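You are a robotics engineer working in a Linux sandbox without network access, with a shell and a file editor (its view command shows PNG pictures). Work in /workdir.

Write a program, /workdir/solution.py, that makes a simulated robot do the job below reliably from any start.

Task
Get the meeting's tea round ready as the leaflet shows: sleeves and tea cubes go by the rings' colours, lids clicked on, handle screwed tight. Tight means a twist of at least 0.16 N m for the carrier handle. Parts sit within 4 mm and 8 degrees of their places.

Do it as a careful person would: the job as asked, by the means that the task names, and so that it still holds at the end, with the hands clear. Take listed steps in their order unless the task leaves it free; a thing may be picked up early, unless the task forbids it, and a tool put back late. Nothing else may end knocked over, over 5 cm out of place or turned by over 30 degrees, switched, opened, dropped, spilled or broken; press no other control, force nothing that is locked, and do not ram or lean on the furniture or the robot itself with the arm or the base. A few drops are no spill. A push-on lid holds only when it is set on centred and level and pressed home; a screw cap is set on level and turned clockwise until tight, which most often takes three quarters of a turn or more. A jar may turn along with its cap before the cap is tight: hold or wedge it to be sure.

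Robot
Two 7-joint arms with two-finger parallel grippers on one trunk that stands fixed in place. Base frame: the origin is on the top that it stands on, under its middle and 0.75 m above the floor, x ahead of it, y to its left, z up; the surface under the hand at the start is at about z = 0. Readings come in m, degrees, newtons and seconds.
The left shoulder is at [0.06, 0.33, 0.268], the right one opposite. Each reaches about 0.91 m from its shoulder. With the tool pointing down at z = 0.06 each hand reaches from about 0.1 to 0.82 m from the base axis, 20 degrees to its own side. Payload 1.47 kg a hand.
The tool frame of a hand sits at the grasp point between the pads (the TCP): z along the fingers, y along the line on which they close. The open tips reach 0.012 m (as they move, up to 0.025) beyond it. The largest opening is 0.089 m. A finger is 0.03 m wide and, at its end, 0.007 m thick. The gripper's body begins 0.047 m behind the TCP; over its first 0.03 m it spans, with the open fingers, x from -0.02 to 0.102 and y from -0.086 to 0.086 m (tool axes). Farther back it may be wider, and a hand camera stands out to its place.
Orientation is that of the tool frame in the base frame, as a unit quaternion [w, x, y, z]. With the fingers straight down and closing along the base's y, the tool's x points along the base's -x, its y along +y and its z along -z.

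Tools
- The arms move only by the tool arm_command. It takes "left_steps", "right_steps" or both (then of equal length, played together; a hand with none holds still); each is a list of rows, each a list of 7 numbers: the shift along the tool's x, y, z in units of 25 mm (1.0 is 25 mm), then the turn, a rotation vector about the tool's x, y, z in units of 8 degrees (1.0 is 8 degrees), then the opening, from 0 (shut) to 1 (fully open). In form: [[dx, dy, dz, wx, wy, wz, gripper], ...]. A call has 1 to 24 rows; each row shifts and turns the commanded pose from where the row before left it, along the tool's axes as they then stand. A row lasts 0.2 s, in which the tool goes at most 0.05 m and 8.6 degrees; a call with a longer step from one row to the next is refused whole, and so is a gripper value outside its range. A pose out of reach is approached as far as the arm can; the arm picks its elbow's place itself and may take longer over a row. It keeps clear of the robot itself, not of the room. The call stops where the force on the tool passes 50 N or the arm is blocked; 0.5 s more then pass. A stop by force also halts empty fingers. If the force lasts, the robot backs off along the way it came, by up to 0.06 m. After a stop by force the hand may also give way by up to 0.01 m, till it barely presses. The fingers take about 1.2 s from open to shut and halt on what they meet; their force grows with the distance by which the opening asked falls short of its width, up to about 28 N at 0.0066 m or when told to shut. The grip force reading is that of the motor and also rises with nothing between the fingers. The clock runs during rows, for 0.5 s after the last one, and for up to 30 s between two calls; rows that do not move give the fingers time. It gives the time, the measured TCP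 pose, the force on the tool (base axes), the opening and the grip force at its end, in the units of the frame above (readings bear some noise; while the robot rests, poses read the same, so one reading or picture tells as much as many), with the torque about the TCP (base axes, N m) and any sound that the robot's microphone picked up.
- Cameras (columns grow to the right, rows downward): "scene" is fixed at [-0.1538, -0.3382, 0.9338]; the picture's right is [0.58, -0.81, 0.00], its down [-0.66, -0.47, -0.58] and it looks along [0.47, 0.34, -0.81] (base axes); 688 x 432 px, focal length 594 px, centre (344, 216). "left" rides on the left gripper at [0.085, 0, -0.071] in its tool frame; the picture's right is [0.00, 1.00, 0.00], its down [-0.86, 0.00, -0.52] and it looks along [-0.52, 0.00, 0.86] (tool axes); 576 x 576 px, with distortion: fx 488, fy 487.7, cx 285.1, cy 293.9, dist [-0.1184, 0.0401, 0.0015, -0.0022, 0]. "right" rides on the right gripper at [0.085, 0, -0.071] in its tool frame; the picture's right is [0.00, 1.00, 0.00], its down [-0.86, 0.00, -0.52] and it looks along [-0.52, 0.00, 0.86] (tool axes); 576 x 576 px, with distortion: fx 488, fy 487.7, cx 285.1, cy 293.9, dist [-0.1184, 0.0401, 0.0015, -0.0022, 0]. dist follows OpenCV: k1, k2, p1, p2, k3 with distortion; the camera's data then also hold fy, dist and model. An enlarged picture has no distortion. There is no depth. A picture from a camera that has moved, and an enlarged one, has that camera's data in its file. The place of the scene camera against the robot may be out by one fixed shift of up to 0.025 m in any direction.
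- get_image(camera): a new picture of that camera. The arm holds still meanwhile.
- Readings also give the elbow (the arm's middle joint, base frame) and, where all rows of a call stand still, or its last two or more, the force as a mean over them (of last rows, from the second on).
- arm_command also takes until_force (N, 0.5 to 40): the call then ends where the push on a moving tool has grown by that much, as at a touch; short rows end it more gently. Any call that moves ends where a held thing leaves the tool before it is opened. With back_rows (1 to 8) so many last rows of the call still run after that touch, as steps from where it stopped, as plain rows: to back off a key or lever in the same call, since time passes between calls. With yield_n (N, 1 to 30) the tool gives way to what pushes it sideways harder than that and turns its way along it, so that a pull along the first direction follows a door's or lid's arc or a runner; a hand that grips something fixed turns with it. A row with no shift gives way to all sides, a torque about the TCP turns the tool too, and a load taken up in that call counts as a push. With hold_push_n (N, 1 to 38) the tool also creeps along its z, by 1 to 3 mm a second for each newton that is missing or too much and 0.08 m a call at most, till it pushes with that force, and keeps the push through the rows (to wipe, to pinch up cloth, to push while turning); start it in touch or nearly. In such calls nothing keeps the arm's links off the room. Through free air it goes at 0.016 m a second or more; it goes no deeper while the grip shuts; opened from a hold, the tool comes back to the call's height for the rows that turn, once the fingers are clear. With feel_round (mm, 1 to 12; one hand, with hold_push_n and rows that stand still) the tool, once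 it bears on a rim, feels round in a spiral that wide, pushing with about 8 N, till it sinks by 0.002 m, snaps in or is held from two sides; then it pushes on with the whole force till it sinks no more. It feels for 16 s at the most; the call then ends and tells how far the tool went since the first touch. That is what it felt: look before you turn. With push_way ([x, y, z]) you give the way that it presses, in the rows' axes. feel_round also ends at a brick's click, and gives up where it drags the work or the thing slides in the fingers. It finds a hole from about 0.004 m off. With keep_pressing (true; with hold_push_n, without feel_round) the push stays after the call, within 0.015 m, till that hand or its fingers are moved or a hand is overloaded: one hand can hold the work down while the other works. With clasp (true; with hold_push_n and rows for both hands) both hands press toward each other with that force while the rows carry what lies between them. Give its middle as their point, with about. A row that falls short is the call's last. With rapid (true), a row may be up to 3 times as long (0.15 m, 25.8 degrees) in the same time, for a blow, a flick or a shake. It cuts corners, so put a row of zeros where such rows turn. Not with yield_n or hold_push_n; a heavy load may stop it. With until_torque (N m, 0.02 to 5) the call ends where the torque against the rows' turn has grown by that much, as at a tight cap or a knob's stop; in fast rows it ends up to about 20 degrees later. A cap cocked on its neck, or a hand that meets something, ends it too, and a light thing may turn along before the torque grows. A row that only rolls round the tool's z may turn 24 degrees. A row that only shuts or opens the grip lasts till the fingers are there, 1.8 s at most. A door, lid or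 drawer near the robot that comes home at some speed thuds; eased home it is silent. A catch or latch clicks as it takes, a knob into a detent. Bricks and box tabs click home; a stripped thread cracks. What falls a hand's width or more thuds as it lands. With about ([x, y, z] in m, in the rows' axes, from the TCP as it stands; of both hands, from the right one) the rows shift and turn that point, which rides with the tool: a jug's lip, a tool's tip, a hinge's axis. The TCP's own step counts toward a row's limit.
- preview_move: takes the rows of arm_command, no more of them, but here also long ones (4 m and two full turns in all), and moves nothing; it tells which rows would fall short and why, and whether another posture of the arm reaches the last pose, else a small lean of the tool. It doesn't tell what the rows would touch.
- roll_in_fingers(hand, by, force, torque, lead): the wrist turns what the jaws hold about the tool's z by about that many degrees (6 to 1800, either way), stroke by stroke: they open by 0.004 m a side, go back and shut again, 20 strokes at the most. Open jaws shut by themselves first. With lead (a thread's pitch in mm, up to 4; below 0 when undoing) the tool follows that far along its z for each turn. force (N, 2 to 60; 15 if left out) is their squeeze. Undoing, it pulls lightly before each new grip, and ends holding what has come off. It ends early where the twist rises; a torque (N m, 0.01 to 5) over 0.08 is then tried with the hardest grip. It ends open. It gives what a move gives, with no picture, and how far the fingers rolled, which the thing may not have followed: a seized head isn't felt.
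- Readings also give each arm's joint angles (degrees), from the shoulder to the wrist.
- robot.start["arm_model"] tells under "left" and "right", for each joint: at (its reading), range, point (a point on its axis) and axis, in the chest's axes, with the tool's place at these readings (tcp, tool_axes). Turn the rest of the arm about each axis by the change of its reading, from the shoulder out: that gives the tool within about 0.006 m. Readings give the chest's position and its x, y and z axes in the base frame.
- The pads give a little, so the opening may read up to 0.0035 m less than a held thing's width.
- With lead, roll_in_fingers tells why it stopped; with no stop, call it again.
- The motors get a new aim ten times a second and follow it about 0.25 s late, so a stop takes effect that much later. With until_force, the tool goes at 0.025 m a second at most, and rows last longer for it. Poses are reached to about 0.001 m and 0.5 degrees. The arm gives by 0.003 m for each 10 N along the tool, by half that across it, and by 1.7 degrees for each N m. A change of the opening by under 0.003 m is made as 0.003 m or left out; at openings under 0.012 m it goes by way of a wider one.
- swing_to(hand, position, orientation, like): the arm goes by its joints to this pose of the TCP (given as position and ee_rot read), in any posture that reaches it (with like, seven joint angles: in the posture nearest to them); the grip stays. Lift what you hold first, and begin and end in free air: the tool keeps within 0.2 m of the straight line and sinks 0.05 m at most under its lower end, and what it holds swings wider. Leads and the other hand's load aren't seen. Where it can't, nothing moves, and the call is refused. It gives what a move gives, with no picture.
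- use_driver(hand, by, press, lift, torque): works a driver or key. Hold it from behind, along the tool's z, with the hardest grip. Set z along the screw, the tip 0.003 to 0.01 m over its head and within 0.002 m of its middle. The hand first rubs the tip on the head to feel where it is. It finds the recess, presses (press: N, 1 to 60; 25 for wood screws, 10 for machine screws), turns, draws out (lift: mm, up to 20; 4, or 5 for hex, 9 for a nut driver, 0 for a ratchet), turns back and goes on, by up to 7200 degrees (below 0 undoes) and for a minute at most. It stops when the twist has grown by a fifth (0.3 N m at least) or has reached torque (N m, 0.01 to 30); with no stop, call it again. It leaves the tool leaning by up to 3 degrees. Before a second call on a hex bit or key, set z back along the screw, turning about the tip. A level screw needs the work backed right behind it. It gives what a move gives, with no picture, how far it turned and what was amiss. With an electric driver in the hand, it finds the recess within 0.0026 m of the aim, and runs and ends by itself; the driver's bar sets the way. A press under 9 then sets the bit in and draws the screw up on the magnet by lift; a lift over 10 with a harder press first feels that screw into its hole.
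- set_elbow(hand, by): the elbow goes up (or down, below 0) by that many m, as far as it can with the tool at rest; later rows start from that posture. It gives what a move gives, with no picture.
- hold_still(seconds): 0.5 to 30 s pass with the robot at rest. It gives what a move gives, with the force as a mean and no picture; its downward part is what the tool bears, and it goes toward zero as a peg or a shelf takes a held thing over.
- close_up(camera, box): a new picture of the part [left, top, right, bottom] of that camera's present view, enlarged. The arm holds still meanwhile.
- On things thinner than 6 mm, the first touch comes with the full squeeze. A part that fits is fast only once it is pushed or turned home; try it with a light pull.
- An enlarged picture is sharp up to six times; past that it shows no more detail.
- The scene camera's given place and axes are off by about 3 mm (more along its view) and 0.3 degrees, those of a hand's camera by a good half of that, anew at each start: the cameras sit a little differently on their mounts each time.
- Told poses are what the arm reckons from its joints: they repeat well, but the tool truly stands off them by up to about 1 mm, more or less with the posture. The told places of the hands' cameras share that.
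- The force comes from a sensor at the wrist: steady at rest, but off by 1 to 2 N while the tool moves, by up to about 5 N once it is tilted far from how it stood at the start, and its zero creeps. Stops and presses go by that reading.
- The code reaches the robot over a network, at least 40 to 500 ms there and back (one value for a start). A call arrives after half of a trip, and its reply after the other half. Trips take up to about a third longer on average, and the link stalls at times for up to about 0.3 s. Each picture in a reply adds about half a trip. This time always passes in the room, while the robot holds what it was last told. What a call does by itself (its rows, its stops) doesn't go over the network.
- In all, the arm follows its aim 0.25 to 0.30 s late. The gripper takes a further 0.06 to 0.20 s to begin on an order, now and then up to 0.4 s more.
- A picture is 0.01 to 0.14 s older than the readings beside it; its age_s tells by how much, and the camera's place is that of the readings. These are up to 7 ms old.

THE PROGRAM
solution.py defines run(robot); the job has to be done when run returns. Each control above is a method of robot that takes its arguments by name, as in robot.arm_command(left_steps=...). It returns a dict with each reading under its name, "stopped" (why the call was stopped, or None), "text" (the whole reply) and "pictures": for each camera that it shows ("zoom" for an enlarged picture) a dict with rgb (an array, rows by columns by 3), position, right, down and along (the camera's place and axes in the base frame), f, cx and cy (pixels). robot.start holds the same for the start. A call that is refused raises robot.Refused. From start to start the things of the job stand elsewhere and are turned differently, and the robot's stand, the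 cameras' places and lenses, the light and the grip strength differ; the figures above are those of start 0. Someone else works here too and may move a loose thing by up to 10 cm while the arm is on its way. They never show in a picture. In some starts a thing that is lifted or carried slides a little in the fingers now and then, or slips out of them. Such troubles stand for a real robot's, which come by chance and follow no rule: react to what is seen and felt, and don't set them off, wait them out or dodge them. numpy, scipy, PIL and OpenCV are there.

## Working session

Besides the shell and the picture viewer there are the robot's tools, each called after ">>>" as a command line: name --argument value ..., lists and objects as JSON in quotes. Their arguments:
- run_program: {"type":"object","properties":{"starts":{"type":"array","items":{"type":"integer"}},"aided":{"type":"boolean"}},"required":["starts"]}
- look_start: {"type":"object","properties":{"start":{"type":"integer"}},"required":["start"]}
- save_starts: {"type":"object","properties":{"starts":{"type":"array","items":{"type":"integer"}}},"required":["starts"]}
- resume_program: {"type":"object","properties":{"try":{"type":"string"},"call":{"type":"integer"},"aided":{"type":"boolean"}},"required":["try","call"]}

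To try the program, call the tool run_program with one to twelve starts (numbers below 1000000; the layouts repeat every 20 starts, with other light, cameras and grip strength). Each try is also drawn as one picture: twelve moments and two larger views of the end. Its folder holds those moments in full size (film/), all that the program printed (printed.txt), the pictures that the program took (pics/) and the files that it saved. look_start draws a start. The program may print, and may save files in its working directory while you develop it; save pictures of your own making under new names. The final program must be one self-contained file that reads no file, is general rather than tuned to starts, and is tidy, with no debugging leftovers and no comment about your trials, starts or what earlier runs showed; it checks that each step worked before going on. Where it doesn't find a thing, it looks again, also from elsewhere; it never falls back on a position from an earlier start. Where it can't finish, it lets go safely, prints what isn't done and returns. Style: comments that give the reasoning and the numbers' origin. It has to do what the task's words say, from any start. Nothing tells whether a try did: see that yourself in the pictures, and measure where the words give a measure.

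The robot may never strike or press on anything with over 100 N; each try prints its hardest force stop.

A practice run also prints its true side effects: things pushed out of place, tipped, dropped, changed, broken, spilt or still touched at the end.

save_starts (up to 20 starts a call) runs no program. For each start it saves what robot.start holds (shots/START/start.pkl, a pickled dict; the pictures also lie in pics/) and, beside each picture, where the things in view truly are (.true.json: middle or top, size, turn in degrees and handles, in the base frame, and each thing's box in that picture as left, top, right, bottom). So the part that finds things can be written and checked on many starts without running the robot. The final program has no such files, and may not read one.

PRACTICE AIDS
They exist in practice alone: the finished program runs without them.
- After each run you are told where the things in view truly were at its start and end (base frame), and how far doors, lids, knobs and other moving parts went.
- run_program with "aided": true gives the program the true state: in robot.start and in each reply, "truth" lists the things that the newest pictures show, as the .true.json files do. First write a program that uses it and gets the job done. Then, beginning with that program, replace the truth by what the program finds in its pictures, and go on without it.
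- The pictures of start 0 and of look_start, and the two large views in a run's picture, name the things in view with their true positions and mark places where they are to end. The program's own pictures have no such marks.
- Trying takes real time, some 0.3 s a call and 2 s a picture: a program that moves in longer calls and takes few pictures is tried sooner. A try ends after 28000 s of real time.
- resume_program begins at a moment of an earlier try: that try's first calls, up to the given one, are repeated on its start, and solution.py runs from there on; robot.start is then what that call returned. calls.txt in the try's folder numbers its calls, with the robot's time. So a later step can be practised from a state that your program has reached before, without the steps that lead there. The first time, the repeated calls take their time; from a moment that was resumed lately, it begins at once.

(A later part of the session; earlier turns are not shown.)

```bash
cd /workdir; cat src/d_find.py src/e_hand.py
```

```text
# ------------------------------------------------------------------------------- finding things

# Hue (from, to) and saturation (from, to), once the carrier's face has been made grey. The table
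# has the yellow things' hue but only 0.35 of saturation.
COLOURS = {"red": (-20, 11, 0.42, 1), "green": (90, 165, 0.2, 1), "blue": (200, 240, 0.36, 1),
           "yellow": (35, 60, 0.56, 1), "orange": (13, 28, 0.64, 1), "wood": (14, 33, 0.36, 0.68)}
RING_COLOURS = ("green", "blue", "red", "yellow")
SHAPES = {"sleeve": SLEEVE, "cup": CUP, "cube": CUBE, "lid": LID, "card": CARD, "handle": HANDLE}


class Thing:
    def __init__(self, kind, colour):
        self.kind, self.colour, self.shape = kind, colour, SHAPES[kind]
        self.T = None           # where it was last seen
        self.lost = True        # it is not known to be there
        self.place = None       # the pose in the carrier's frame that it has been put into
        self.tries = []         # the tool's pose at each try to take it
        self.failures = 0
        self.missed = False     # it was sought everywhere in vain
        # Printed things are fitted by their colour's outline.
        self.tint = colour if kind in ("cube", "card") else None
        self.outline = STANDING_CARD if kind == "card" else self.shape

    @property
    def name(self):
        return f"{self.colour} {self.kind}" if self.colour in RING_COLOURS else self.kind

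    @property
    def middle(self):
        return apply(self.T, self.shape.middle)


def is_colour(rgb, colour):
    hsv = cv2.cvtColor(np.float32(rgb).reshape(1, -1, 3), cv2.COLOR_RGB2HSV)[0]
    low, high, pale, full = COLOURS[colour]
    match = ((hsv[:, 0] - low) % 360 <= high - low) & (hsv[:, 1] >= pale) & (hsv[:, 1] <= full) & (hsv[:, 2] > 14)
    return match.reshape(np.shape(rgb)[:-1])


def colours_at(view, points, others=()):
    seen = view.sees(points, others)
    return view.sample(view.rgb, view.project(points))[seen]


def edge_planes(view):
    """For every edge pixel: its ray, and the normal of the plane through the eye and that edge."""
    if "edges" not in view.layers:
        dx, dy = (cv2.Sobel(view.tone, cv2.CV_32F, *d, scale=1 / 8) for d in ((1, 0), (0, 1)))
        scale = 100 / CLEAR_EDGE
        rows, columns = np.nonzero(cv2.Canny(np.int16(dx * scale), np.int16(dy * scale), 70, 130, L2gradient=True))
        xx, xy, yy = (cv2.GaussianBlur((a * b).sum(2), (0, 0), 1.5)[rows, columns]
                      for a, b in ((dx, dx), (dx, dy), (dy, dy)))
        across = 0.5 * np.arctan2(2 * xy, xx - yy)
        pixels = np.stack([columns, rows], 1).astype(float)
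        rays = view.rays(pixels)
        planes = unit(np.cross(rays, view.rays(pixels + np.stack([-np.sin(across), np.cos(across)], 1))))
        view.layers["edges"] = pixels, rays, planes
    return view.layers["edges"]


def leaning(*angles):
    """Directions that lean from upright by these angles, about 10 degrees apart."""
    return [turn(Z, a) @ turn(Y, lean) @ Z for lean in angles
            for a in np.linspace(0, 360, max(1, int(36 * np.sin(np.radians(lean)))), endpoint=False)]


def find_circles(view, radius, height, normals, colour=None, count=12):
    """Centres and normals of circles of this radius whose centre lies at this height.

    Each edge pixel votes for the two centres from which such a circle would touch it.
    """
    pixels, rays, planes = edge_planes(view)
    keep = rays[:, 2] < -0.3
    if colour is not None:
        near = cv2.dilate(np.uint8(is_colour(view.rgb, colour)), np.ones((5, 5), np.uint8))
        keep &= near[pixels[:, 1].astype(int), pixels[:, 0].astype(int)] > 0
    rays, planes = rays[keep], planes[keep]
    cell, size = 2 * MM, 500
    corner = view.eye[:2] - cell * size / 2
    layers = []
    for normal in normals:
        out = np.cross(unit(np.cross(normal, planes)), normal) * radius
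        votes = np.zeros(size * size)
        for side in (-1, 1):
            reach = (height + side * out[:, 2] - view.eye[2]) / rays[:, 2]
            i, j = np.floor((view.eye[:2] + reach[:, None] * rays[:, :2] - side * out[:, :2] - corner) / cell).T
            inside = (i >= 0) & (i < size) & (j >= 0) & (j < size)
            votes += np.bincount((i * size + j)[inside].astype(int), reach[inside], size * size)
        layers.append(cv2.GaussianBlur(np.float32(votes).reshape(size, size), (0, 0), 0.8))
    best = np.max(layers, 0) / (view.focal[0] * 2 * np.pi * radius)
    peaks = np.argwhere((best == cv2.dilate(best, np.ones((11, 11), np.uint8))) & (best > 0.025))
    peaks = sorted(peaks, key=lambda p: -best[tuple(p)])[:count]
    return [(np.r_[corner + (p + 0.5) * cell, height], normals[int(np.argmax([v[tuple(p)] for v in layers]))])
            for p in peaks]


def find_blobs(view, colour, height, smallest, largest):
    """Middles of the patches of a colour whose area (mm2) fits, taken to lie at this height."""
    mask = cv2.morphologyEx(np.uint8(is_colour(view.rgb, colour)), cv2.MORPH_OPEN, np.ones((2, 2), np.uint8))
    # Closing by 8 mm joins the halves of a face that its label parts.
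    bridge = int(8 * MM * view.focal[0] / max(view.eye[2] - height, 0.08)) | 1
    mask = cv2.morphologyEx(mask, cv2.MORPH_CLOSE, cv2.getStructuringElement(cv2.MORPH_ELLIPSE, (bridge, bridge)))
    found = []
    for contour in cv2.findContours(mask, cv2.RETR_EXTERNAL, cv2.CHAIN_APPROX_SIMPLE)[0]:
        moments = cv2.moments(cv2.convexHull(contour))
        if moments["m00"] > 20:
            middle = view.at_height([moments["m10"] / moments["m00"], moments["m01"] / moments["m00"]], height)[0]
            if smallest < moments["m00"] * (view.pixel_size(middle) / MM) ** 2 < largest:
                found.append(middle)
    return found


def find_carrier(view):
    """The carrier's pose from its four rings; its slot is the darkest of the four sides."""
    rings = [c for c, _ in find_circles(view, CARRIER.RING[1], CARRIER_TOP, [Z])]
    pitch = length(CARRIER.WELLS[0] - CARRIER.WELLS[1])
    best, found = 0.6, None
    for a, b in itertools.permutations(rings, 2):
        if abs(length(a - b) - pitch) < 5 * MM:
            R = turn(Z, heading(b - a))
            T = fit([view], CARRIER, pose((a + b) / 2 + R @ Y * pitch / 2, R), (20, 20, 10, 2, 2, 10), 5 * MM)
            share, count = support([view], CARRIER, T)
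            if share > best and count > 300:
                best, found = share, T
    if found is None:
        return None

    def brightness(T):
        seen = colours_at(view, apply(T, CARRIER.SLOT + np.linspace(-0.02, 0.02, 9)[:, None] * Y))
        return seen.mean() if len(seen) else np.inf

    return min((pose([*found[:2, 3], CARRIER_TOP], turn(Z, heading(found[:3, 0]) + a)) for a in (0, 90, 180, 270)),
               key=brightness)


def white_balance(views, carrier):
    """Gains that make the carrier's face grey."""
    face = apply(carrier, circle(22 * MM, 0, 16)[0])
    grey = np.median(np.vstack([view.sample(view.raw, view.project(face)) for view in views]), 0)
    return grey.mean() / grey


def ring_colour(views, carrier, well):
    ring = apply(carrier, well + circle(np.mean(CARRIER.RING), 0, 24)[0])
    seen = np.vstack([colours_at(view, ring) for view in views])
    return max(RING_COLOURS, key=lambda colour: is_colour(seen, colour).sum())


def guesses(view, kind, colour):
    """Places in the picture where such a thing may lie, each as a list of poses to try."""
    def hung(rim, circles):
        return [[pose(centre - rim * up, turn_onto(Z, up)) for up in (normal, Z)] for centre, normal in circles]

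    if kind == "sleeve":
        return hung(28 * MM, find_circles(view, 29 * MM, 35 * MM, leaning(0, 10), colour, 4))
    if kind == "cup":
        return hung(58.6 * MM, find_circles(view, 29.7 * MM, 64 * MM, leaning(0, 10, 20)))
    if kind == "lid":
        return hung(5 * MM, find_circles(view, 32.5 * MM, 12 * MM, leaning(0, 10), count=16))
    if kind == "cube":
        return [cube_poses(middle) for middle in find_blobs(view, colour, 18 * MM, 250, 1700)]
    if kind == "card":
        return [[pose(middle - 28 * MM * Z, turn(Z, a)) for a in range(0, 180, 15)]
                for middle in find_blobs(view, colour, 36 * MM, 100, 3500)]
    knob = 111 * MM
    lying = [[pose(middle - knob * (turn(Z, a) @ X), turn(Z, a) @ turn(Y, 90)) for a in range(0, 360, 4)]
             for middle in find_blobs(view, "wood", 20 * MM, 400, 2000)]
    return lying + [[pose(middle - knob * Z)] for middle in find_blobs(view, "wood", MAT_TOP + knob, 400, 2000)]


def cube_poses(middle):
    """A cube lies flat, or askew on the mat's edge."""
    return [pose(middle, turn_onto(Z, up) @ turn(Z, a)) for up in [Z] + leaning(22)[::2] for a in (0, 30, 60)]


def looks_right(view, thing, T, others):
    """Whether the colours at the pose T are those of the thing. None where it isn't in sight."""
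    def ring(radius, height):
        return colours_at(view, apply(T, circle(radius * MM, height * MM, 32)[0]), others)

    if thing.kind == "sleeve":
        rim = ring(29, 28)
        return is_colour(rim, thing.colour).mean() > 0.5 if len(rim) > 6 else None
    if thing.kind in ("cup", "lid"):
        rim, beside = (ring(29.7, 59.5), ring(36, 59.5)) if thing.kind == "cup" else (ring(28, 7), ring(38, 7))
        if min(len(rim), len(beside)) < 6:
            return None
        grey = np.median(np.ptp(rim, axis=1) / (rim.max(1) + 8)) < 0.3
        # In blue light the white rim outshines both the mat and the beige table.
        brighter = np.median(rim[:, 2]) / np.median(beside[:, 2])
        return grey and (brighter > 1.1 if thing.kind == "cup" else brighter < 1.35)
    if thing.kind == "handle":
        knob = colours_at(view, apply(T, np.linspace(104, 118, 8)[:, None] * MM * Z), others)
        return is_colour(knob, "wood").mean() > 0.4 if len(knob) > 3 else None
    return True


def lowest(shape, T):
    return apply(T, shape.skin)[:, 2].min()


def judge(views, thing, T, others):
    """How well the pictures bear out the thing at the pose T, from 0 to 1. Wrong colours count
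    against it, but can't outweigh edges that fit all round."""
    share, count = support(views, thing.outline, T, others, thing.tint)
    verdicts = [v for v in (looks_right(view, thing, T, others) for view in views) if v is not None]
    if count < (20 if thing.tint else 70):
        return 0.0
    return share if verdicts and np.mean(verdicts) >= 0.5 else share - 0.2


def upright(thing, T):
    """The same pose told so that z points up, where the thing is alike either way."""
    if thing.kind != "cube":
        return T
    up = max((side * axis for axis in (X, Y, Z) for side in (-1, 1)), key=lambda axis: T[2, :3] @ axis)
    return T @ pose(R=turn_onto(Z, up))


def best_pose(views, thing, starts, others, reach=4 * MM):
    """The best of the fits from these starts, with its score. Most things stand level, so a
    level pose wins a near tie."""
    def rough(T):
        clear = np.hstack([match_edges(view, thing.outline, T, reach / view.pixel_size(T[:3, 3]), colour=thing.tint)[3]
                           for view in views])
        return clear.sum() / max(len(clear), 40)

    def fitted(T, rock):
        T = upright(thing, fit(views, thing.outline, T, (20, 20, 4, rock, rock, 30), reach, others, thing.tint))
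        return judge(views, thing, T, others), T

    starts = sorted(starts, key=rough)[-6:] if len(starts) > 30 else starts
    score, T = max((fitted(T, 15) for T in starts), key=lambda f: f[0])
    if tilt(T) < 30:
        level_score, level = fitted(levelled(T, apply(T, thing.shape.middle)), 0.1)
        if level_score > score - 0.04:
            return level_score, level
    return score, T


def search(views, thing, others, allowed):
    """The poses of all such things that the pictures show where `allowed` says, the surest first."""
    found, tried = [], []
    for view in views:
        for starts in guesses(view, thing.kind, thing.colour):
            middle = np.mean([apply(T, thing.shape.middle) for T in starts], 0)
            if not allowed(middle) or any(length(middle - sure) < 20 * MM for sure in tried):
                continue
            score, T = best_pose([view], thing, starts, others)
            showing = [v for v in views if v.sees(apply(T, thing.shape.middle)[None], others)[0]]
            if score > 0.35 and showing:
                score, T = best_pose(showing, thing, [T], others, 3 * MM)
                if score > 0.5 and -6 * MM < lowest(thing.shape, T) < MAT_TOP + 6 * MM:
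                    found.append((score, T))
                    tried += [apply(T, thing.shape.middle)] * int(score > 0.8)
    kept = []
    for score, T in sorted(found, key=lambda f: -f[0]):
        if all(length(apply(T, thing.shape.middle) - apply(other, thing.shape.middle)) > 35 * MM for _, other in kept):
            kept.append((score, T))
    return kept


def turned_to_mark(view, T):
    """A lid's pose with x toward its sip mark, a pale patch on 24 degrees of its top ring. None
    where a highlight drowns the mark: it is a fifth brighter at least, and nothing else is."""
    ring = apply(T, circle(23.2 * MM, 17 * MM, 120)[0])
    level = np.log(view.sample(view.rgb, view.project(ring)).mean(1) + 5)

    def step(side):
        return np.mean([np.roll(level, side * k) - np.roll(level, side * (k + 4)) for k in (1, 2, 3)], 0)

    paler = np.minimum(step(-1), step(1)) * view.sees(ring)
    return T @ pose(R=turn(Z, 3 * (np.argmax(paler) + 0.5))) if paler.max() > 0.2 else None


# --------------------------------------------------------------------------------------- a hand

FULL_OPENING = 0.0888
DOWN = np.diag([1.0, -1.0, -1.0])       # the tool with its fingers down and its camera toward +x
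CAMERA = np.array([85, 0, -71]) * MM    # in the tool frame; it looks 31 degrees toward the fingers


def pointing(yaw, pitch=0.0):
    """The tool's axes with the camera on the side `yaw` and the fingers pitched toward that side."""
    return turn(Z, yaw) @ DOWN @ turn(Y, pitch)


class Slipped(Exception):
    """The thing that was held has left the fingers."""


class Hand:
    """One arm with its gripper and camera. `T`, `opening` and the rest are the latest readings."""

    def __init__(self, robot, side):
        self.robot, self.side, self.sign = robot, side, 1 if side == "left" else -1
        model = robot.start["arm_model"][side]
        chest = pose(robot.start["chest position"], np.array(robot.start["chest axes"]).T)
        self.rest_angles, self.ranges = np.array(model["at"]), np.array(model["range"])
        self.points, self.axes = apply(chest, model["point"]), unit(np.array(model["axis"]) @ chest[:3, :3].T)
        self.rest = chest @ pose(model["tcp"], Rotation.from_matrix(np.array(model["tool_axes"]).T).as_matrix())
        self.base = self.points[0] * (1, 1, 0)
        self.mount, self.gains = np.eye(4), np.ones(3)
        self.heard = ""             # the sounds since this was last cleared
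        self.note(robot.start)
        self.asked, self.gripping = self.opening, False

    def note(self, reply):
        w, *xyz = reply[f"{self.side}_ee_rot"]
        self.T = pose(reply[f"{self.side}_position"], Rotation.from_quat([*xyz, w]).as_matrix())
        self.opening = reply[f"{self.side}_width"]
        self.force = np.array(reply[f"{self.side}_force"])
        self.joints = np.array(reply[f"{self.side}_joint angles"])
        self.stop = reply.get("stopped") or ""
        self.heard += reply.get("heard") or ""
        return reply

    # Kinematics

    def forward(self, joints):
        """The tool's pose, and a point on each joint's axis with that axis."""
        moved, points, axes = np.eye(4), [], []
        for point, axis, angle in zip(self.points, self.axes, np.radians(joints - self.rest_angles)):
            points.append(apply(moved, point))
            axes.append(moved[:3, :3] @ axis)
            R = from_rotvec(axis * angle)
            moved = moved @ pose(point - R @ point, R)
        return moved @ self.rest, np.array(points), np.array(axes)

    def roll(self, T):
        """Which side the camera is on, counted from straight away from the arm's base. The last
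        joint ends just short of +-180 degrees of it."""
        upright = turn_onto(T[:3, 2], -Z) @ T[:3, 0]
        return wrap(heading(upright) - heading(T[:3, 3] - self.base))

    def posture(self, T, spare=4.0):
        """Joint angles, elbow up, that put the tool at T with degrees to spare; None if none do."""
        joints = np.array([-self.sign * heading(T[:3, 3] - self.base), 0, 0, 120, 0, 60, self.sign * self.roll(T)])
        low, high = self.ranges[:, 0] + spare, self.ranges[:, 1] - spare
        for _ in range(30):
            now, points, axes = self.forward(joints)
            # A quarter of a metre, about the hand's length, weighs turns against shifts.
            error = np.r_[T[:3, 3] - now[:3, 3], 0.25 * cv2.Rodrigues(T[:3, :3] @ now[:3, :3].T)[0][:, 0]]
            if length(error) < 1 * MM:
                return joints
            J = np.vstack([np.cross(axes, now[:3, 3] - points).T, 0.25 * axes.T])
            for _ in range(2):
                step = np.degrees(J.T @ np.linalg.solve(J @ J.T + 1e-4 * np.eye(6), error))
                J[:, ((joints <= low) & (step < 0)) | ((joints >= high) & (step > 0))] = 0
            joints = np.clip(joints + step * min(1, 25 / max(np.abs(step).max(), 1e-9)), low, high)
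        return None

    def way(self, start, goal, pace=0.04):
        """Poses from start to goal, each a row apart: straight, but bent round the arm's own base,
        and rolling the way that keeps the last joint in its range."""
        ends = start, goal
        leans = [rotvec(turn_onto(-Z, T[:3, 2])) for T in ends]
        rolls = [self.roll(T) for T in ends]
        nearest = min(0.24, *(length((T[:3, 3] - self.base)[:2]) for T in ends))

        def at(share):
            p = start[:3, 3] + share * (goal[:3, 3] - start[:3, 3]) - self.base
            p[:2] *= max(1, nearest / length(p[:2]))
            yaw = heading(p) + rolls[0] + share * (rolls[1] - rolls[0])
            return pose(self.base + p, from_rotvec(leans[0] + share * (leans[1] - leans[0])) @ pointing(yaw))

        count = 1
        while True:
            poses = [at(k / count) for k in range(count + 1)]
            steps = [inverse(a) @ b for a, b in zip(poses, poses[1:])]
            longest = max(max(length(s[:3, 3]) / pace, np.degrees(length(rotvec(s[:3, :3]))) / 8.2) for s in steps)
            if longest <= 1:
                return poses[1:]
            count = max(count + 1, int(count * longest))

    # Moves

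    def rows(self, poses):
        steps = [inverse(a) @ b for a, b in zip([self.T] + poses, poses)]
        return [[*map(float, step[:3, 3] / (25 * MM)), *map(float, np.degrees(rotvec(step[:3, :3])) / 8),
                 float(np.clip(self.asked / FULL_OPENING, 0, 1))] for step in steps]

    def command(self, poses, **options):
        """Run through the poses. A grip asks for 4 mm less than the thing's width at least, so
        fingers that come within 1.5 mm of what was asked hold nothing."""
        self.note(self.robot.arm_command(**{f"{self.side}_steps": self.rows(poses)}, **options))
        if self.gripping and self.opening < self.asked + 1.5 * MM:
            self.gripping = False
            raise Slipped

    def can_follow(self, goals):
        """Whether the arm can go through these goals from where it is, by its own reckoning."""
        poses = []
        for start, goal in zip([self.T] + goals, goals):
            poses += self.way(start, goal)[::-1][::4][:5][::-1]
        return "every row is in reach" in self.robot.preview_move(**{f"{self.side}_steps": self.rows(poses[:24])})["text"]

    def move(self, goal, pace=0.04, **options):
        """Go to the goal; False if a touch or a block stopped the hand on the way."""
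        for _ in range(12):
            poses = self.way(self.T, goal, pace)
            self.command(poses[:24], **options)
            if "left the tool" in self.stop:
                self.command(2 * [self.T])      # the fingers get the time to show whether that is so
            elif self.stop or len(poses) <= 24:
                return not self.stop
        return False

    def settle(self, goal):
        """Go to the goal, then trim off the millimetre by which a move may miss."""
        for _ in range(4):
            self.command(self.way(self.T, goal)[:22] + 2 * [goal])
            miss = inverse(self.T) @ goal
            if length(miss[:3, 3]) < 0.35 * MM and np.degrees(length(rotvec(miss[:3, :3]))) < 0.3:
                return

    def press(self, force, **options):
        """Push along the fingers for a good second."""
        self.command(6 * [self.T], hold_push_n=force, **options)

    def set_opening(self, opening, gripping=False):
        self.asked, self.gripping = opening, False
        self.command(2 * [self.T])
        if self.stop:
            self.command(2 * [self.T])
        self.gripping = gripping

    def swing(self, T):
        """Go to T by the joints, into the usual posture. Only high up in free air."""
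        x, y, z, w = map(float, Rotation.from_matrix(T[:3, :3]).as_quat())
        joints = self.posture(T)
        like = {} if joints is None else {"like": joints.tolist()}
        self.note(self.robot.swing_to(hand=self.side, position=T[:3, 3].tolist(), orientation=[w, x, y, z], **like))

    def look(self):
        """A picture, taken once the arm has come to rest."""
        self.note(self.robot.hold_still(seconds=0.5))
        picture = self.robot.get_image(camera=self.side)["pictures"][self.side]
        return View(picture, self.T, self.opening, self.mount, self.gains)
```

```bash
cd /workdir; cat src/f_bench.py src/g_plan.py
```

```text
# ------------------------------------------------------------------------------------ the bench

class Unfinished(Exception):
    """The job can't be carried on."""


# In the carrier's frame as first found: the leaflet, whose foot stands 135 mm behind the stud and
# which leans back by 29 degrees, and free spots on the mat. In the base frame: the trunk's foot.
LEAFLET = Block((0, -215, 0), (4, 215, 320)), pose((0.135, 0, -CARRIER_TOP), turn(Y, 29))
MAT_SPOTS = [(x, side * y, MAT_TOP - CARRIER_TOP) for x in (-0.11, -0.04, 0.03) for y in (0.19, 0.26, 0.33)
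             for side in (-1, 1)]
TRUNK = [(Block((0, -52, 0), (80, 52, 110)), np.eye(4)), (Block((0, -30, 110), (30, 30, 280)), np.eye(4))]

# Where a camera is held to look straight down: x, y out from the carrier to the hand's side, and
# the height. From 0.44 m it takes in 0.5 m across. The first four cover the hand's half.
LOOKOUTS = [(0.40, 0.12, 0.44), (0.42, 0.34, 0.44), (0.24, 0.32, 0.44), (0.20, 0.08, 0.44),
            (0.36, -0.03, 0.37), (0.31, 0.22, 0.37), (0.33, 0.46, 0.40), (0.20, -0.04, 0.40), (0.22, 0.50, 0.44)]

# Pictures bear out a thing that is there by 0.6 or more, and an empty place by 0.35 or less.
SEEN, GONE = 0.5, 0.35


class Bench:
    """What is known of the table, the ways to bring that up to date, and safe travel over it."""

    def __init__(self, robot):
        self.hands = [Hand(robot, "left"), Hand(robot, "right")]
        self.working = set(self.hands)      # the hands that are over the table
        self.carrier = self.home = None     # the carrier's pose now, and as first found
        self.fixtures = list(TRUNK)
        self.held = None
        self.things = ([Thing("cup", None) for _ in range(4)] + [Thing("sleeve", c) for c in RING_COLOURS]
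                       + [Thing("card", "orange"), Thing("handle", None)]
                       + [Thing("cube", c) for c in RING_COLOURS] + [Thing("lid", None) for _ in range(4)])

    def bodies(self, *but):
        """All that stands on the table, as (shape, pose)."""
        standing = [t for t in self.things if not t.lost and t is not self.held and t not in but]
        return [(CARRIER, self.carrier)] + self.fixtures + [(t.shape, t.T) for t in standing]

    def occluders(self, *but):
        return [(shape, T) for shape, T in self.bodies(*but) if shape is not HOLDER]

    def cloud(self, *but):
        return np.vstack([apply(T, shape.skin) for shape, T in self.bodies(*but)])

    def follow_carrier(self, view, thing):
        """The carrier is loose: take its pose anew from a picture, with this thing in front of it."""
        others = self.occluders(thing)[1:] + [(thing.shape, thing.T)]
        T = fit([view], CARRIER, self.carrier, (2, 2, 0.1, 0.1, 0.1, 1), 3 * MM, others)
        if support([view], CARRIER, T, others)[0] > GONE:
            T = pose([*T[:2, 3], CARRIER_TOP], turn(Z, heading(T[:3, 0])))
            for placed in self.things:
                if placed.place is not None:
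                    placed.T = T @ inverse(self.carrier) @ placed.T
            self.carrier = T

    # Travel

    def use(self, hand):
        """Only one hand works at a time. The other waits high up beside its own shoulder."""
        for other in self.working - {hand}:
            self.rise(other)
            other.swing(pose((0.25, other.sign * 0.58, 0.32), pointing(other.sign * 20)))
        self.working = {hand} - {None}

    def rise(self, hand):
        """Straight up to where a swing, which may sink by 0.05 m, clears the standing handle."""
        if hand.T[2, 3] < 0.28:
            hand.move(shifted(hand.T, (0.3 - hand.T[2, 3]) * Z))

    def route(self, hand, start, goal, opening, load=None, but=()):
        """Goals that lead up, across and down, with 18 mm of air under the hand and its load
        (points in the tool frame) and about as much beside them."""
        def cells(points):
            return tuple(np.clip(points[:, :2] / (6 * MM) + 170, 0, 339).astype(int).T)

        heights = np.full((340, 340), MAT_TOP, np.float32)
        cloud = self.cloud(*but)
        np.maximum.at(heights, cells(cloud), cloud[:, 2])
        heights = cv2.dilate(heights, np.ones((5, 5), np.uint8))
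        points = np.vstack([Block(low / MM, high / MM).skin for low, high in gripper_boxes(opening)[[0, 1, 4, 5, 10, 12]]]
                           + ([] if load is None else [load]))
        needed = 0
        for T in [start] + hand.way(start, goal, 0.015):
            world = apply(T, points)
            under = heights[cells(world)]
            needed = max(needed, T[2, 3] + (under + 18 * MM - world[:, 2]).max())
        up, down = ([shifted(T, (needed - T[2, 3]) * Z)] * int(needed > T[2, 3] + 2 * MM) for T in (start, goal))
        return up + down + [goal]

    def travel(self, hand, goal, load=None):
        self.use(hand)
        for leg in self.route(hand, hand.T, goal, max(hand.asked, hand.opening), load):
            if not hand.move(leg):
                raise Unfinished(f"the {hand.side} hand was stopped on its way ({hand.stop})")

    # Looking

    def look_down(self, hand, x, y, height):
        """A picture straight down from a lookout; None if the arm can't get there."""
        self.use(hand)
        self.rise(hand)
        if hand.asked < FULL_OPENING:
            hand.set_opening(FULL_OPENING)      # so that the fingers hide the least
        middle = 0 if self.home is None else self.home[1, 3]
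        R = pointing(-hand.sign * 90, 31)
        try:
            hand.swing(pose(np.array([x, middle + hand.sign * y, height]) - R @ CAMERA, R))
        except hand.robot.Refused:
            return None
        return hand.look()

    def find_carrier(self, hands):
        for lookout, hand in itertools.product(LOOKOUTS, hands):
            view = self.look_down(hand, *lookout)
            found = view and find_carrier(view)
            if found is not None:
                return found
        raise Unfinished("the carrier was not found")

    def calibrate(self, hand):
        """Look at the carrier from four sides, for the camera's mount and colour cast."""
        self.use(hand)
        views = []
        for roll in (-130, -45, 45, 130):
            R = pointing(heading(self.carrier[:3, 3] - hand.base) + hand.sign * roll)
            hand.swing(pose(self.carrier[:3, 3] * (1, 1, 0) + 0.03 * R[:, 0] + 0.21 * Z, R))
            views.append(hand.look())
        hand.mount, self.carrier = calibrate(views, self.carrier)
        hand.gains = white_balance(views, self.carrier)
        for view in views:
            view.adjust(hand.mount, hand.gains)
        return [ring_colour(views, self.carrier, well) for well in CARRIER.WELLS]

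    def survey(self):
        """Find the carrier, calibrate both cameras on it and find the parts. Gives the rings' colours."""
        self.carrier = self.home = self.find_carrier(self.hands)
        self.fixtures.append((LEAFLET[0], self.home @ LEAFLET[1]))
        views = []
        for hand in self.hands:
            rings = self.calibrate(hand)
            views += [self.look_down(hand, *lookout) for lookout in LOOKOUTS[:4]]
        if set(rings) != set(RING_COLOURS):
            raise Unfinished("the rings' colours were not made out")
        self.search([view for view in views if view])
        return rings

    def search(self, views):
        """Look for all the lost things in these pictures."""
        for name in dict.fromkeys(t.name for t in self.things if t.lost):
            lost = [t for t in self.things if t.lost and t.name == name]
            # Two things can't share a place: none lies nearer to a middle than the thing's own flank.
            room = {"lid": 20, "cup": 15, "sleeve": 15}.get(lost[0].kind, 4) * MM
            cloud = np.vstack([apply(T, shape.skin) for shape, T in self.occluders()])

            def allowed(point):
                x, y, _ = apply(inverse(self.home), point)
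                return point[0] > 0.03 and x < 0.14 and abs(y) < 0.56 and np.hypot(*(cloud - point)[:, :2].T).min() > room

            for thing, (_, T) in zip(lost, search(views, lost[0], self.occluders(), allowed)):
                thing.T, thing.lost = T, False
                if thing.kind == "card" and tilt(T) < 20 and not thing.tries:
                    self.fixtures = [fixture for fixture in self.fixtures if fixture[0] is not HOLDER]
                    self.fixtures.append((HOLDER, pose(T[:3, 3] * (1, 1, 0) + MAT_TOP * Z, turn(Z, heading(T[:3, 0])))))

    def find(self, thing):
        """Look for a lost thing from one lookout after another, starting near where it last was."""
        last = self.carrier[:3, 3] if thing.T is None else thing.middle

        def distance(hand, x, y, _):
            return length(last[:2] - (x, self.home[1, 3] + hand.sign * y))

        views = []
        for spot in sorted(((hand, *lookout) for hand in self.hands for lookout in LOOKOUTS), key=lambda s: distance(*s)):
            view = self.look_down(*spot)
            if view:
                views = [view] + views[:1]
                self.review(view)
                self.search(views)
                if not thing.lost:
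                    return True
        return False

    def review(self, view, *but):
        """Mark the loose things as lost that this picture should show well and doesn't."""
        for thing in self.things:
            if thing.lost or thing.place is not None or thing is self.held or thing in but:
                continue
            others = self.occluders(thing)
            if view.sees(apply(thing.T, thing.shape.skin), others).mean() > 0.97:
                if judge([view], thing, thing.T, others) < SEEN:
                    thing.lost = best_pose([view], thing, nearby(thing), others, 6 * MM)[0] < GONE

    def inspect(self, view, thing, starts, reach=6 * MM):
        """Take the thing's pose from a close picture. If it isn't there, False; it is then lost,
        unless the picture shows where it has been moved to."""
        score, T = best_pose([view], thing, starts, self.occluders(thing), reach)
        thing.lost = score < SEEN
        if thing.lost:
            self.search([view])
            return False
        thing.T = T
        return True


def nearby(thing):
    """Poses from which to fit a thing that was seen from afar: its tilt may be well off."""
    if thing.kind == "cube":
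        return [thing.T] + cube_poses(thing.middle)
    if tilt(thing.T) > 40:
        return [thing.T]
    level = levelled(thing.T, thing.middle)
    return [thing.T, level] + [turned(level, turn_onto(Z, up), thing.middle) for up in leaning(10)]


# -------------------------------------------------------------------------------- choosing a grip

class Grip:
    """How a kind of thing is taken, in mm: its width between the pads, the opening asked for, the
    height on it at which the pads meet it and how far the finger tips reach past that. A thing
    that is pinched by its wall has that wall's radius, and the fingers slant as the wall does."""

    def __init__(self, width, squeeze, height, depth, wall=0):
        self.width, self.squeeze, self.height, self.depth = width * MM, squeeze * MM, height * MM, depth * MM
        self.wall, self.slant = wall * MM, 7 if wall else 0


# Sleeves and cups dent when squeezed across, so they are pinched by the wall. The tips stay clear
# of the carrier's face (sleeve) and of the sleeve (cup). A cube hangs low in the fingers, to have
# less far to fall. On a lid the tips end a millimetre over its flange, so that they bear on it,
# right over the cup's rim, when it is pressed on.
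GRIPS = {"sleeve": Grip(6, 0, 28, 15, wall=27.4), "cup": Grip(7, 0, 60, 12, wall=27.3), "cube": Grip(24, 19, 12, 7),
         "lid": Grip(52, 46, 17, 9), "card": Grip(4, 0, 46, 18), "handle": Grip(32, 0, 111, 8)}
SHAFT_GRIPS = [Grip(18, 0, height, 8) for height in (55, 40, 68)]

HOVER = 70 * MM     # from this far back along the fingers the camera has the thing in its middle


class Plan:
    """A hand, its tool's pose in the thing's frame, how wide it comes, and where the thing goes."""

    def __init__(self, hand, grip, hold):
        self.hand, self.grip, self.hold = hand, grip, hold
        self.opening = self.goal = None


def holds(thing, steepest):
    """Ways to hold the thing, as (grip, tool pose in its frame, cost), with the fingers pitched
    against its axis by `steepest` degrees at most."""
    lying = tilt(thing.T) > 45
    grips = SHAFT_GRIPS if thing.kind == "handle" and lying else [GRIPS[thing.kind]]
    # Counted from the side from which the pads close along a level line.
    first = heading(thing.T[2, :3])
    sides = {"cube": (0, 90, 180, 270), "card": (90, 270)}.get(thing.kind, first + np.arange(0, 360, 180 if lying else 15))
    pitches = [p for p in ((30, 38, 45, 52, 60, 75, 90, 105) if lying else (0, 12, 20, 30)) if p <= steepest]
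    for (rank, grip), side, pitch, share in itertools.product(enumerate(grips), sides, pitches, (1, 0.6, 0.3)):
        for forward, wall in itertools.product({-pitch, pitch}, (-1, 1) if grip.wall else (0,)):
            if share == 1 or pitch > 0:
                met = pose(grip.height * Z, pointing(side)) @ pose(wall * grip.wall * Y, turn(X, wall * grip.slant))
                back = tip_reach(grip.width) - share * grip.depth
                yield grip, met @ pose(R=turn(Y, forward)) @ pose(-back * Z), 0.5 * rank + 3 * (1 - share) + pitch / 30


def strain(hand, T):
    """How awkward a tool pose is for the arm; infinite where it is plainly out of reach. The
    wrist, 0.25 m behind the TCP, works between 0.17 and 0.7 m from the arm's base, and the robot
    keeps it 0.18 m from the other arm's."""
    lean, roll = angle_between(T[:3, 2], -Z), abs(hand.roll(T))
    wrist = T[:3, 3] - 0.25 * T[:3, 2]
    out, across = length((wrist - hand.base)[:2]), length((wrist - hand.base * (1, -1, 1))[:2])
    if lean > 65 or roll > 155 or not 0.17 < out < 0.70 or across < 0.18:
        return np.inf
    return lean / 12 + (roll / 130) ** 2 + max(0, 0.22 - min(out, across)) / 0.03 + max(0, out - 0.5) / 0.15


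def swept(opening):
    """The gripper's boxes, drawn out along the way by which it comes and goes."""
    return gripper_boxes(opening) - np.array([HOVER * Z, 0 * Z])


def crowding(T, grip, opening, cloud, floor):
    """How close the hand at T comes to other things; infinite where it would touch them or the floor."""
    heights = apply(T, corners(gripper_boxes(grip.width)))[:, 2]
    room = gap(swept(opening), apply(inverse(T), cloud))
    if room < 1.5 * MM or heights[:32].min() < floor + 2 * MM or heights[32:].min() < MAT_TOP + 8 * MM:
        return np.inf
    return max(0, 12 - room / MM) ** 2 / 20


def arm_is_clear(hand, T, cloud):
    """Whether the arm has a posture for T that keeps elbow and wrist, 50 mm thick, off everything."""
    joints = hand.posture(T)
    if joints is None:
        return False
    return all(p[2] > 0.12 and np.linalg.norm(cloud - p, axis=1).min() > 0.075 for p in hand.forward(joints)[1][3:])


def choose(bench, thing, goals, steepest, receivers=()):
    """The easiest plan that takes the thing from where it is to one of the goals; None if none does.

    receivers: what the thing is put into, which the fingers come close to in any case.
    """
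    cloud, goal_cloud = bench.cloud(thing), bench.cloud(thing, *receivers)
    floor = np.clip(lowest(thing.shape, thing.T), 0, MAT_TOP)
    known = {}

    def reaching(plan):
        hand, T = plan.hand, thing.T @ plan.hold
        tried = sum(angle_between(S[:3, 1], T[:3, 1]) % 160 < 20 for S in thing.tries)
        return strain(hand, T) + abs(hand.roll(T) - hand.roll(hand.T)) / 400 + 0.6 * (hand not in bench.working) + tried

    def taking(plan):
        """The pads must be the first to touch. They come with 7 mm of air on either side of the
        thing, or 4 where neighbours are in the way."""
        grip, own = plan.grip, apply(inverse(plan.hold), thing.shape.skin)
        cost, plan.opening = min((crowding(thing.T @ plan.hold, grip, grip.width + air, cloud, floor) + extra, grip.width + air)
                                 for air, extra in ((14 * MM, 0), (8 * MM, 1.5)))
        clear = min(gap(gripper_boxes(grip.width + 4 * MM), own), gap(swept(plan.opening), own)) > 0.3 * MM
        return cost if clear else np.inf

    def at_goal(plan, goal):
        hand, T = plan.hand, goal @ plan.hold
        key = hand.side, np.round(T * 40).astype(int).tobytes()
        if key not in known:
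            known[key] = strain(hand, T)
            if known[key] < np.inf:
                known[key] += crowding(T, plan.grip, plan.grip.width + 10 * MM, goal_cloud, MAT_TOP)
        return known[key] + abs(hand.roll(T) - hand.roll(thing.T @ plan.hold)) / 400

    def setting_down(plan):
        costs = [at_goal(plan, goal) for goal in goals]
        plan.goal = goals[int(np.argmin(costs))]
        return min(costs)

    def feasible(plan):
        hand, grasp, release = plan.hand, thing.T @ plan.hold, plan.goal @ plan.hold
        if not (arm_is_clear(hand, grasp, cloud) and arm_is_clear(hand, release, cloud)):
            return False
        bench.use(hand)
        return hand.can_follow([grasp @ pose(-HOVER * Z), grasp, shifted(grasp, 0.08 * Z), shifted(release, 0.05 * Z), release])

    # The costs are added stage by stage, always for the plan that is cheapest so far, which
    # spares most plans the slow stages. One that proves infeasible puts its like further back.
    stages = [reaching, taking, setting_down]
    ways = list(itertools.product(holds(thing, steepest), bench.hands))
    plans = [Plan(hand, grip, hold) for (grip, hold, _), hand in ways]
    costs, stage, refusals = np.array([cost for (_, _, cost), _ in ways]), np.zeros(len(plans), int), 0
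    while costs.min(initial=np.inf) < np.inf and refusals < 40:
        k = int(np.argmin(costs))
        if stage[k] < len(stages):
            costs[k] += stages[stage[k]](plans[k])
            stage[k] += 1
        elif feasible(plans[k]):
            return plans[k]
        else:
            costs += [0.5 * (p.hand is plans[k].hand and p.hold[:3, 2] @ plans[k].hold[:3, 2] > 0.97) for p in plans]
            costs[k] = np.inf
            refusals += 1
    return None
```

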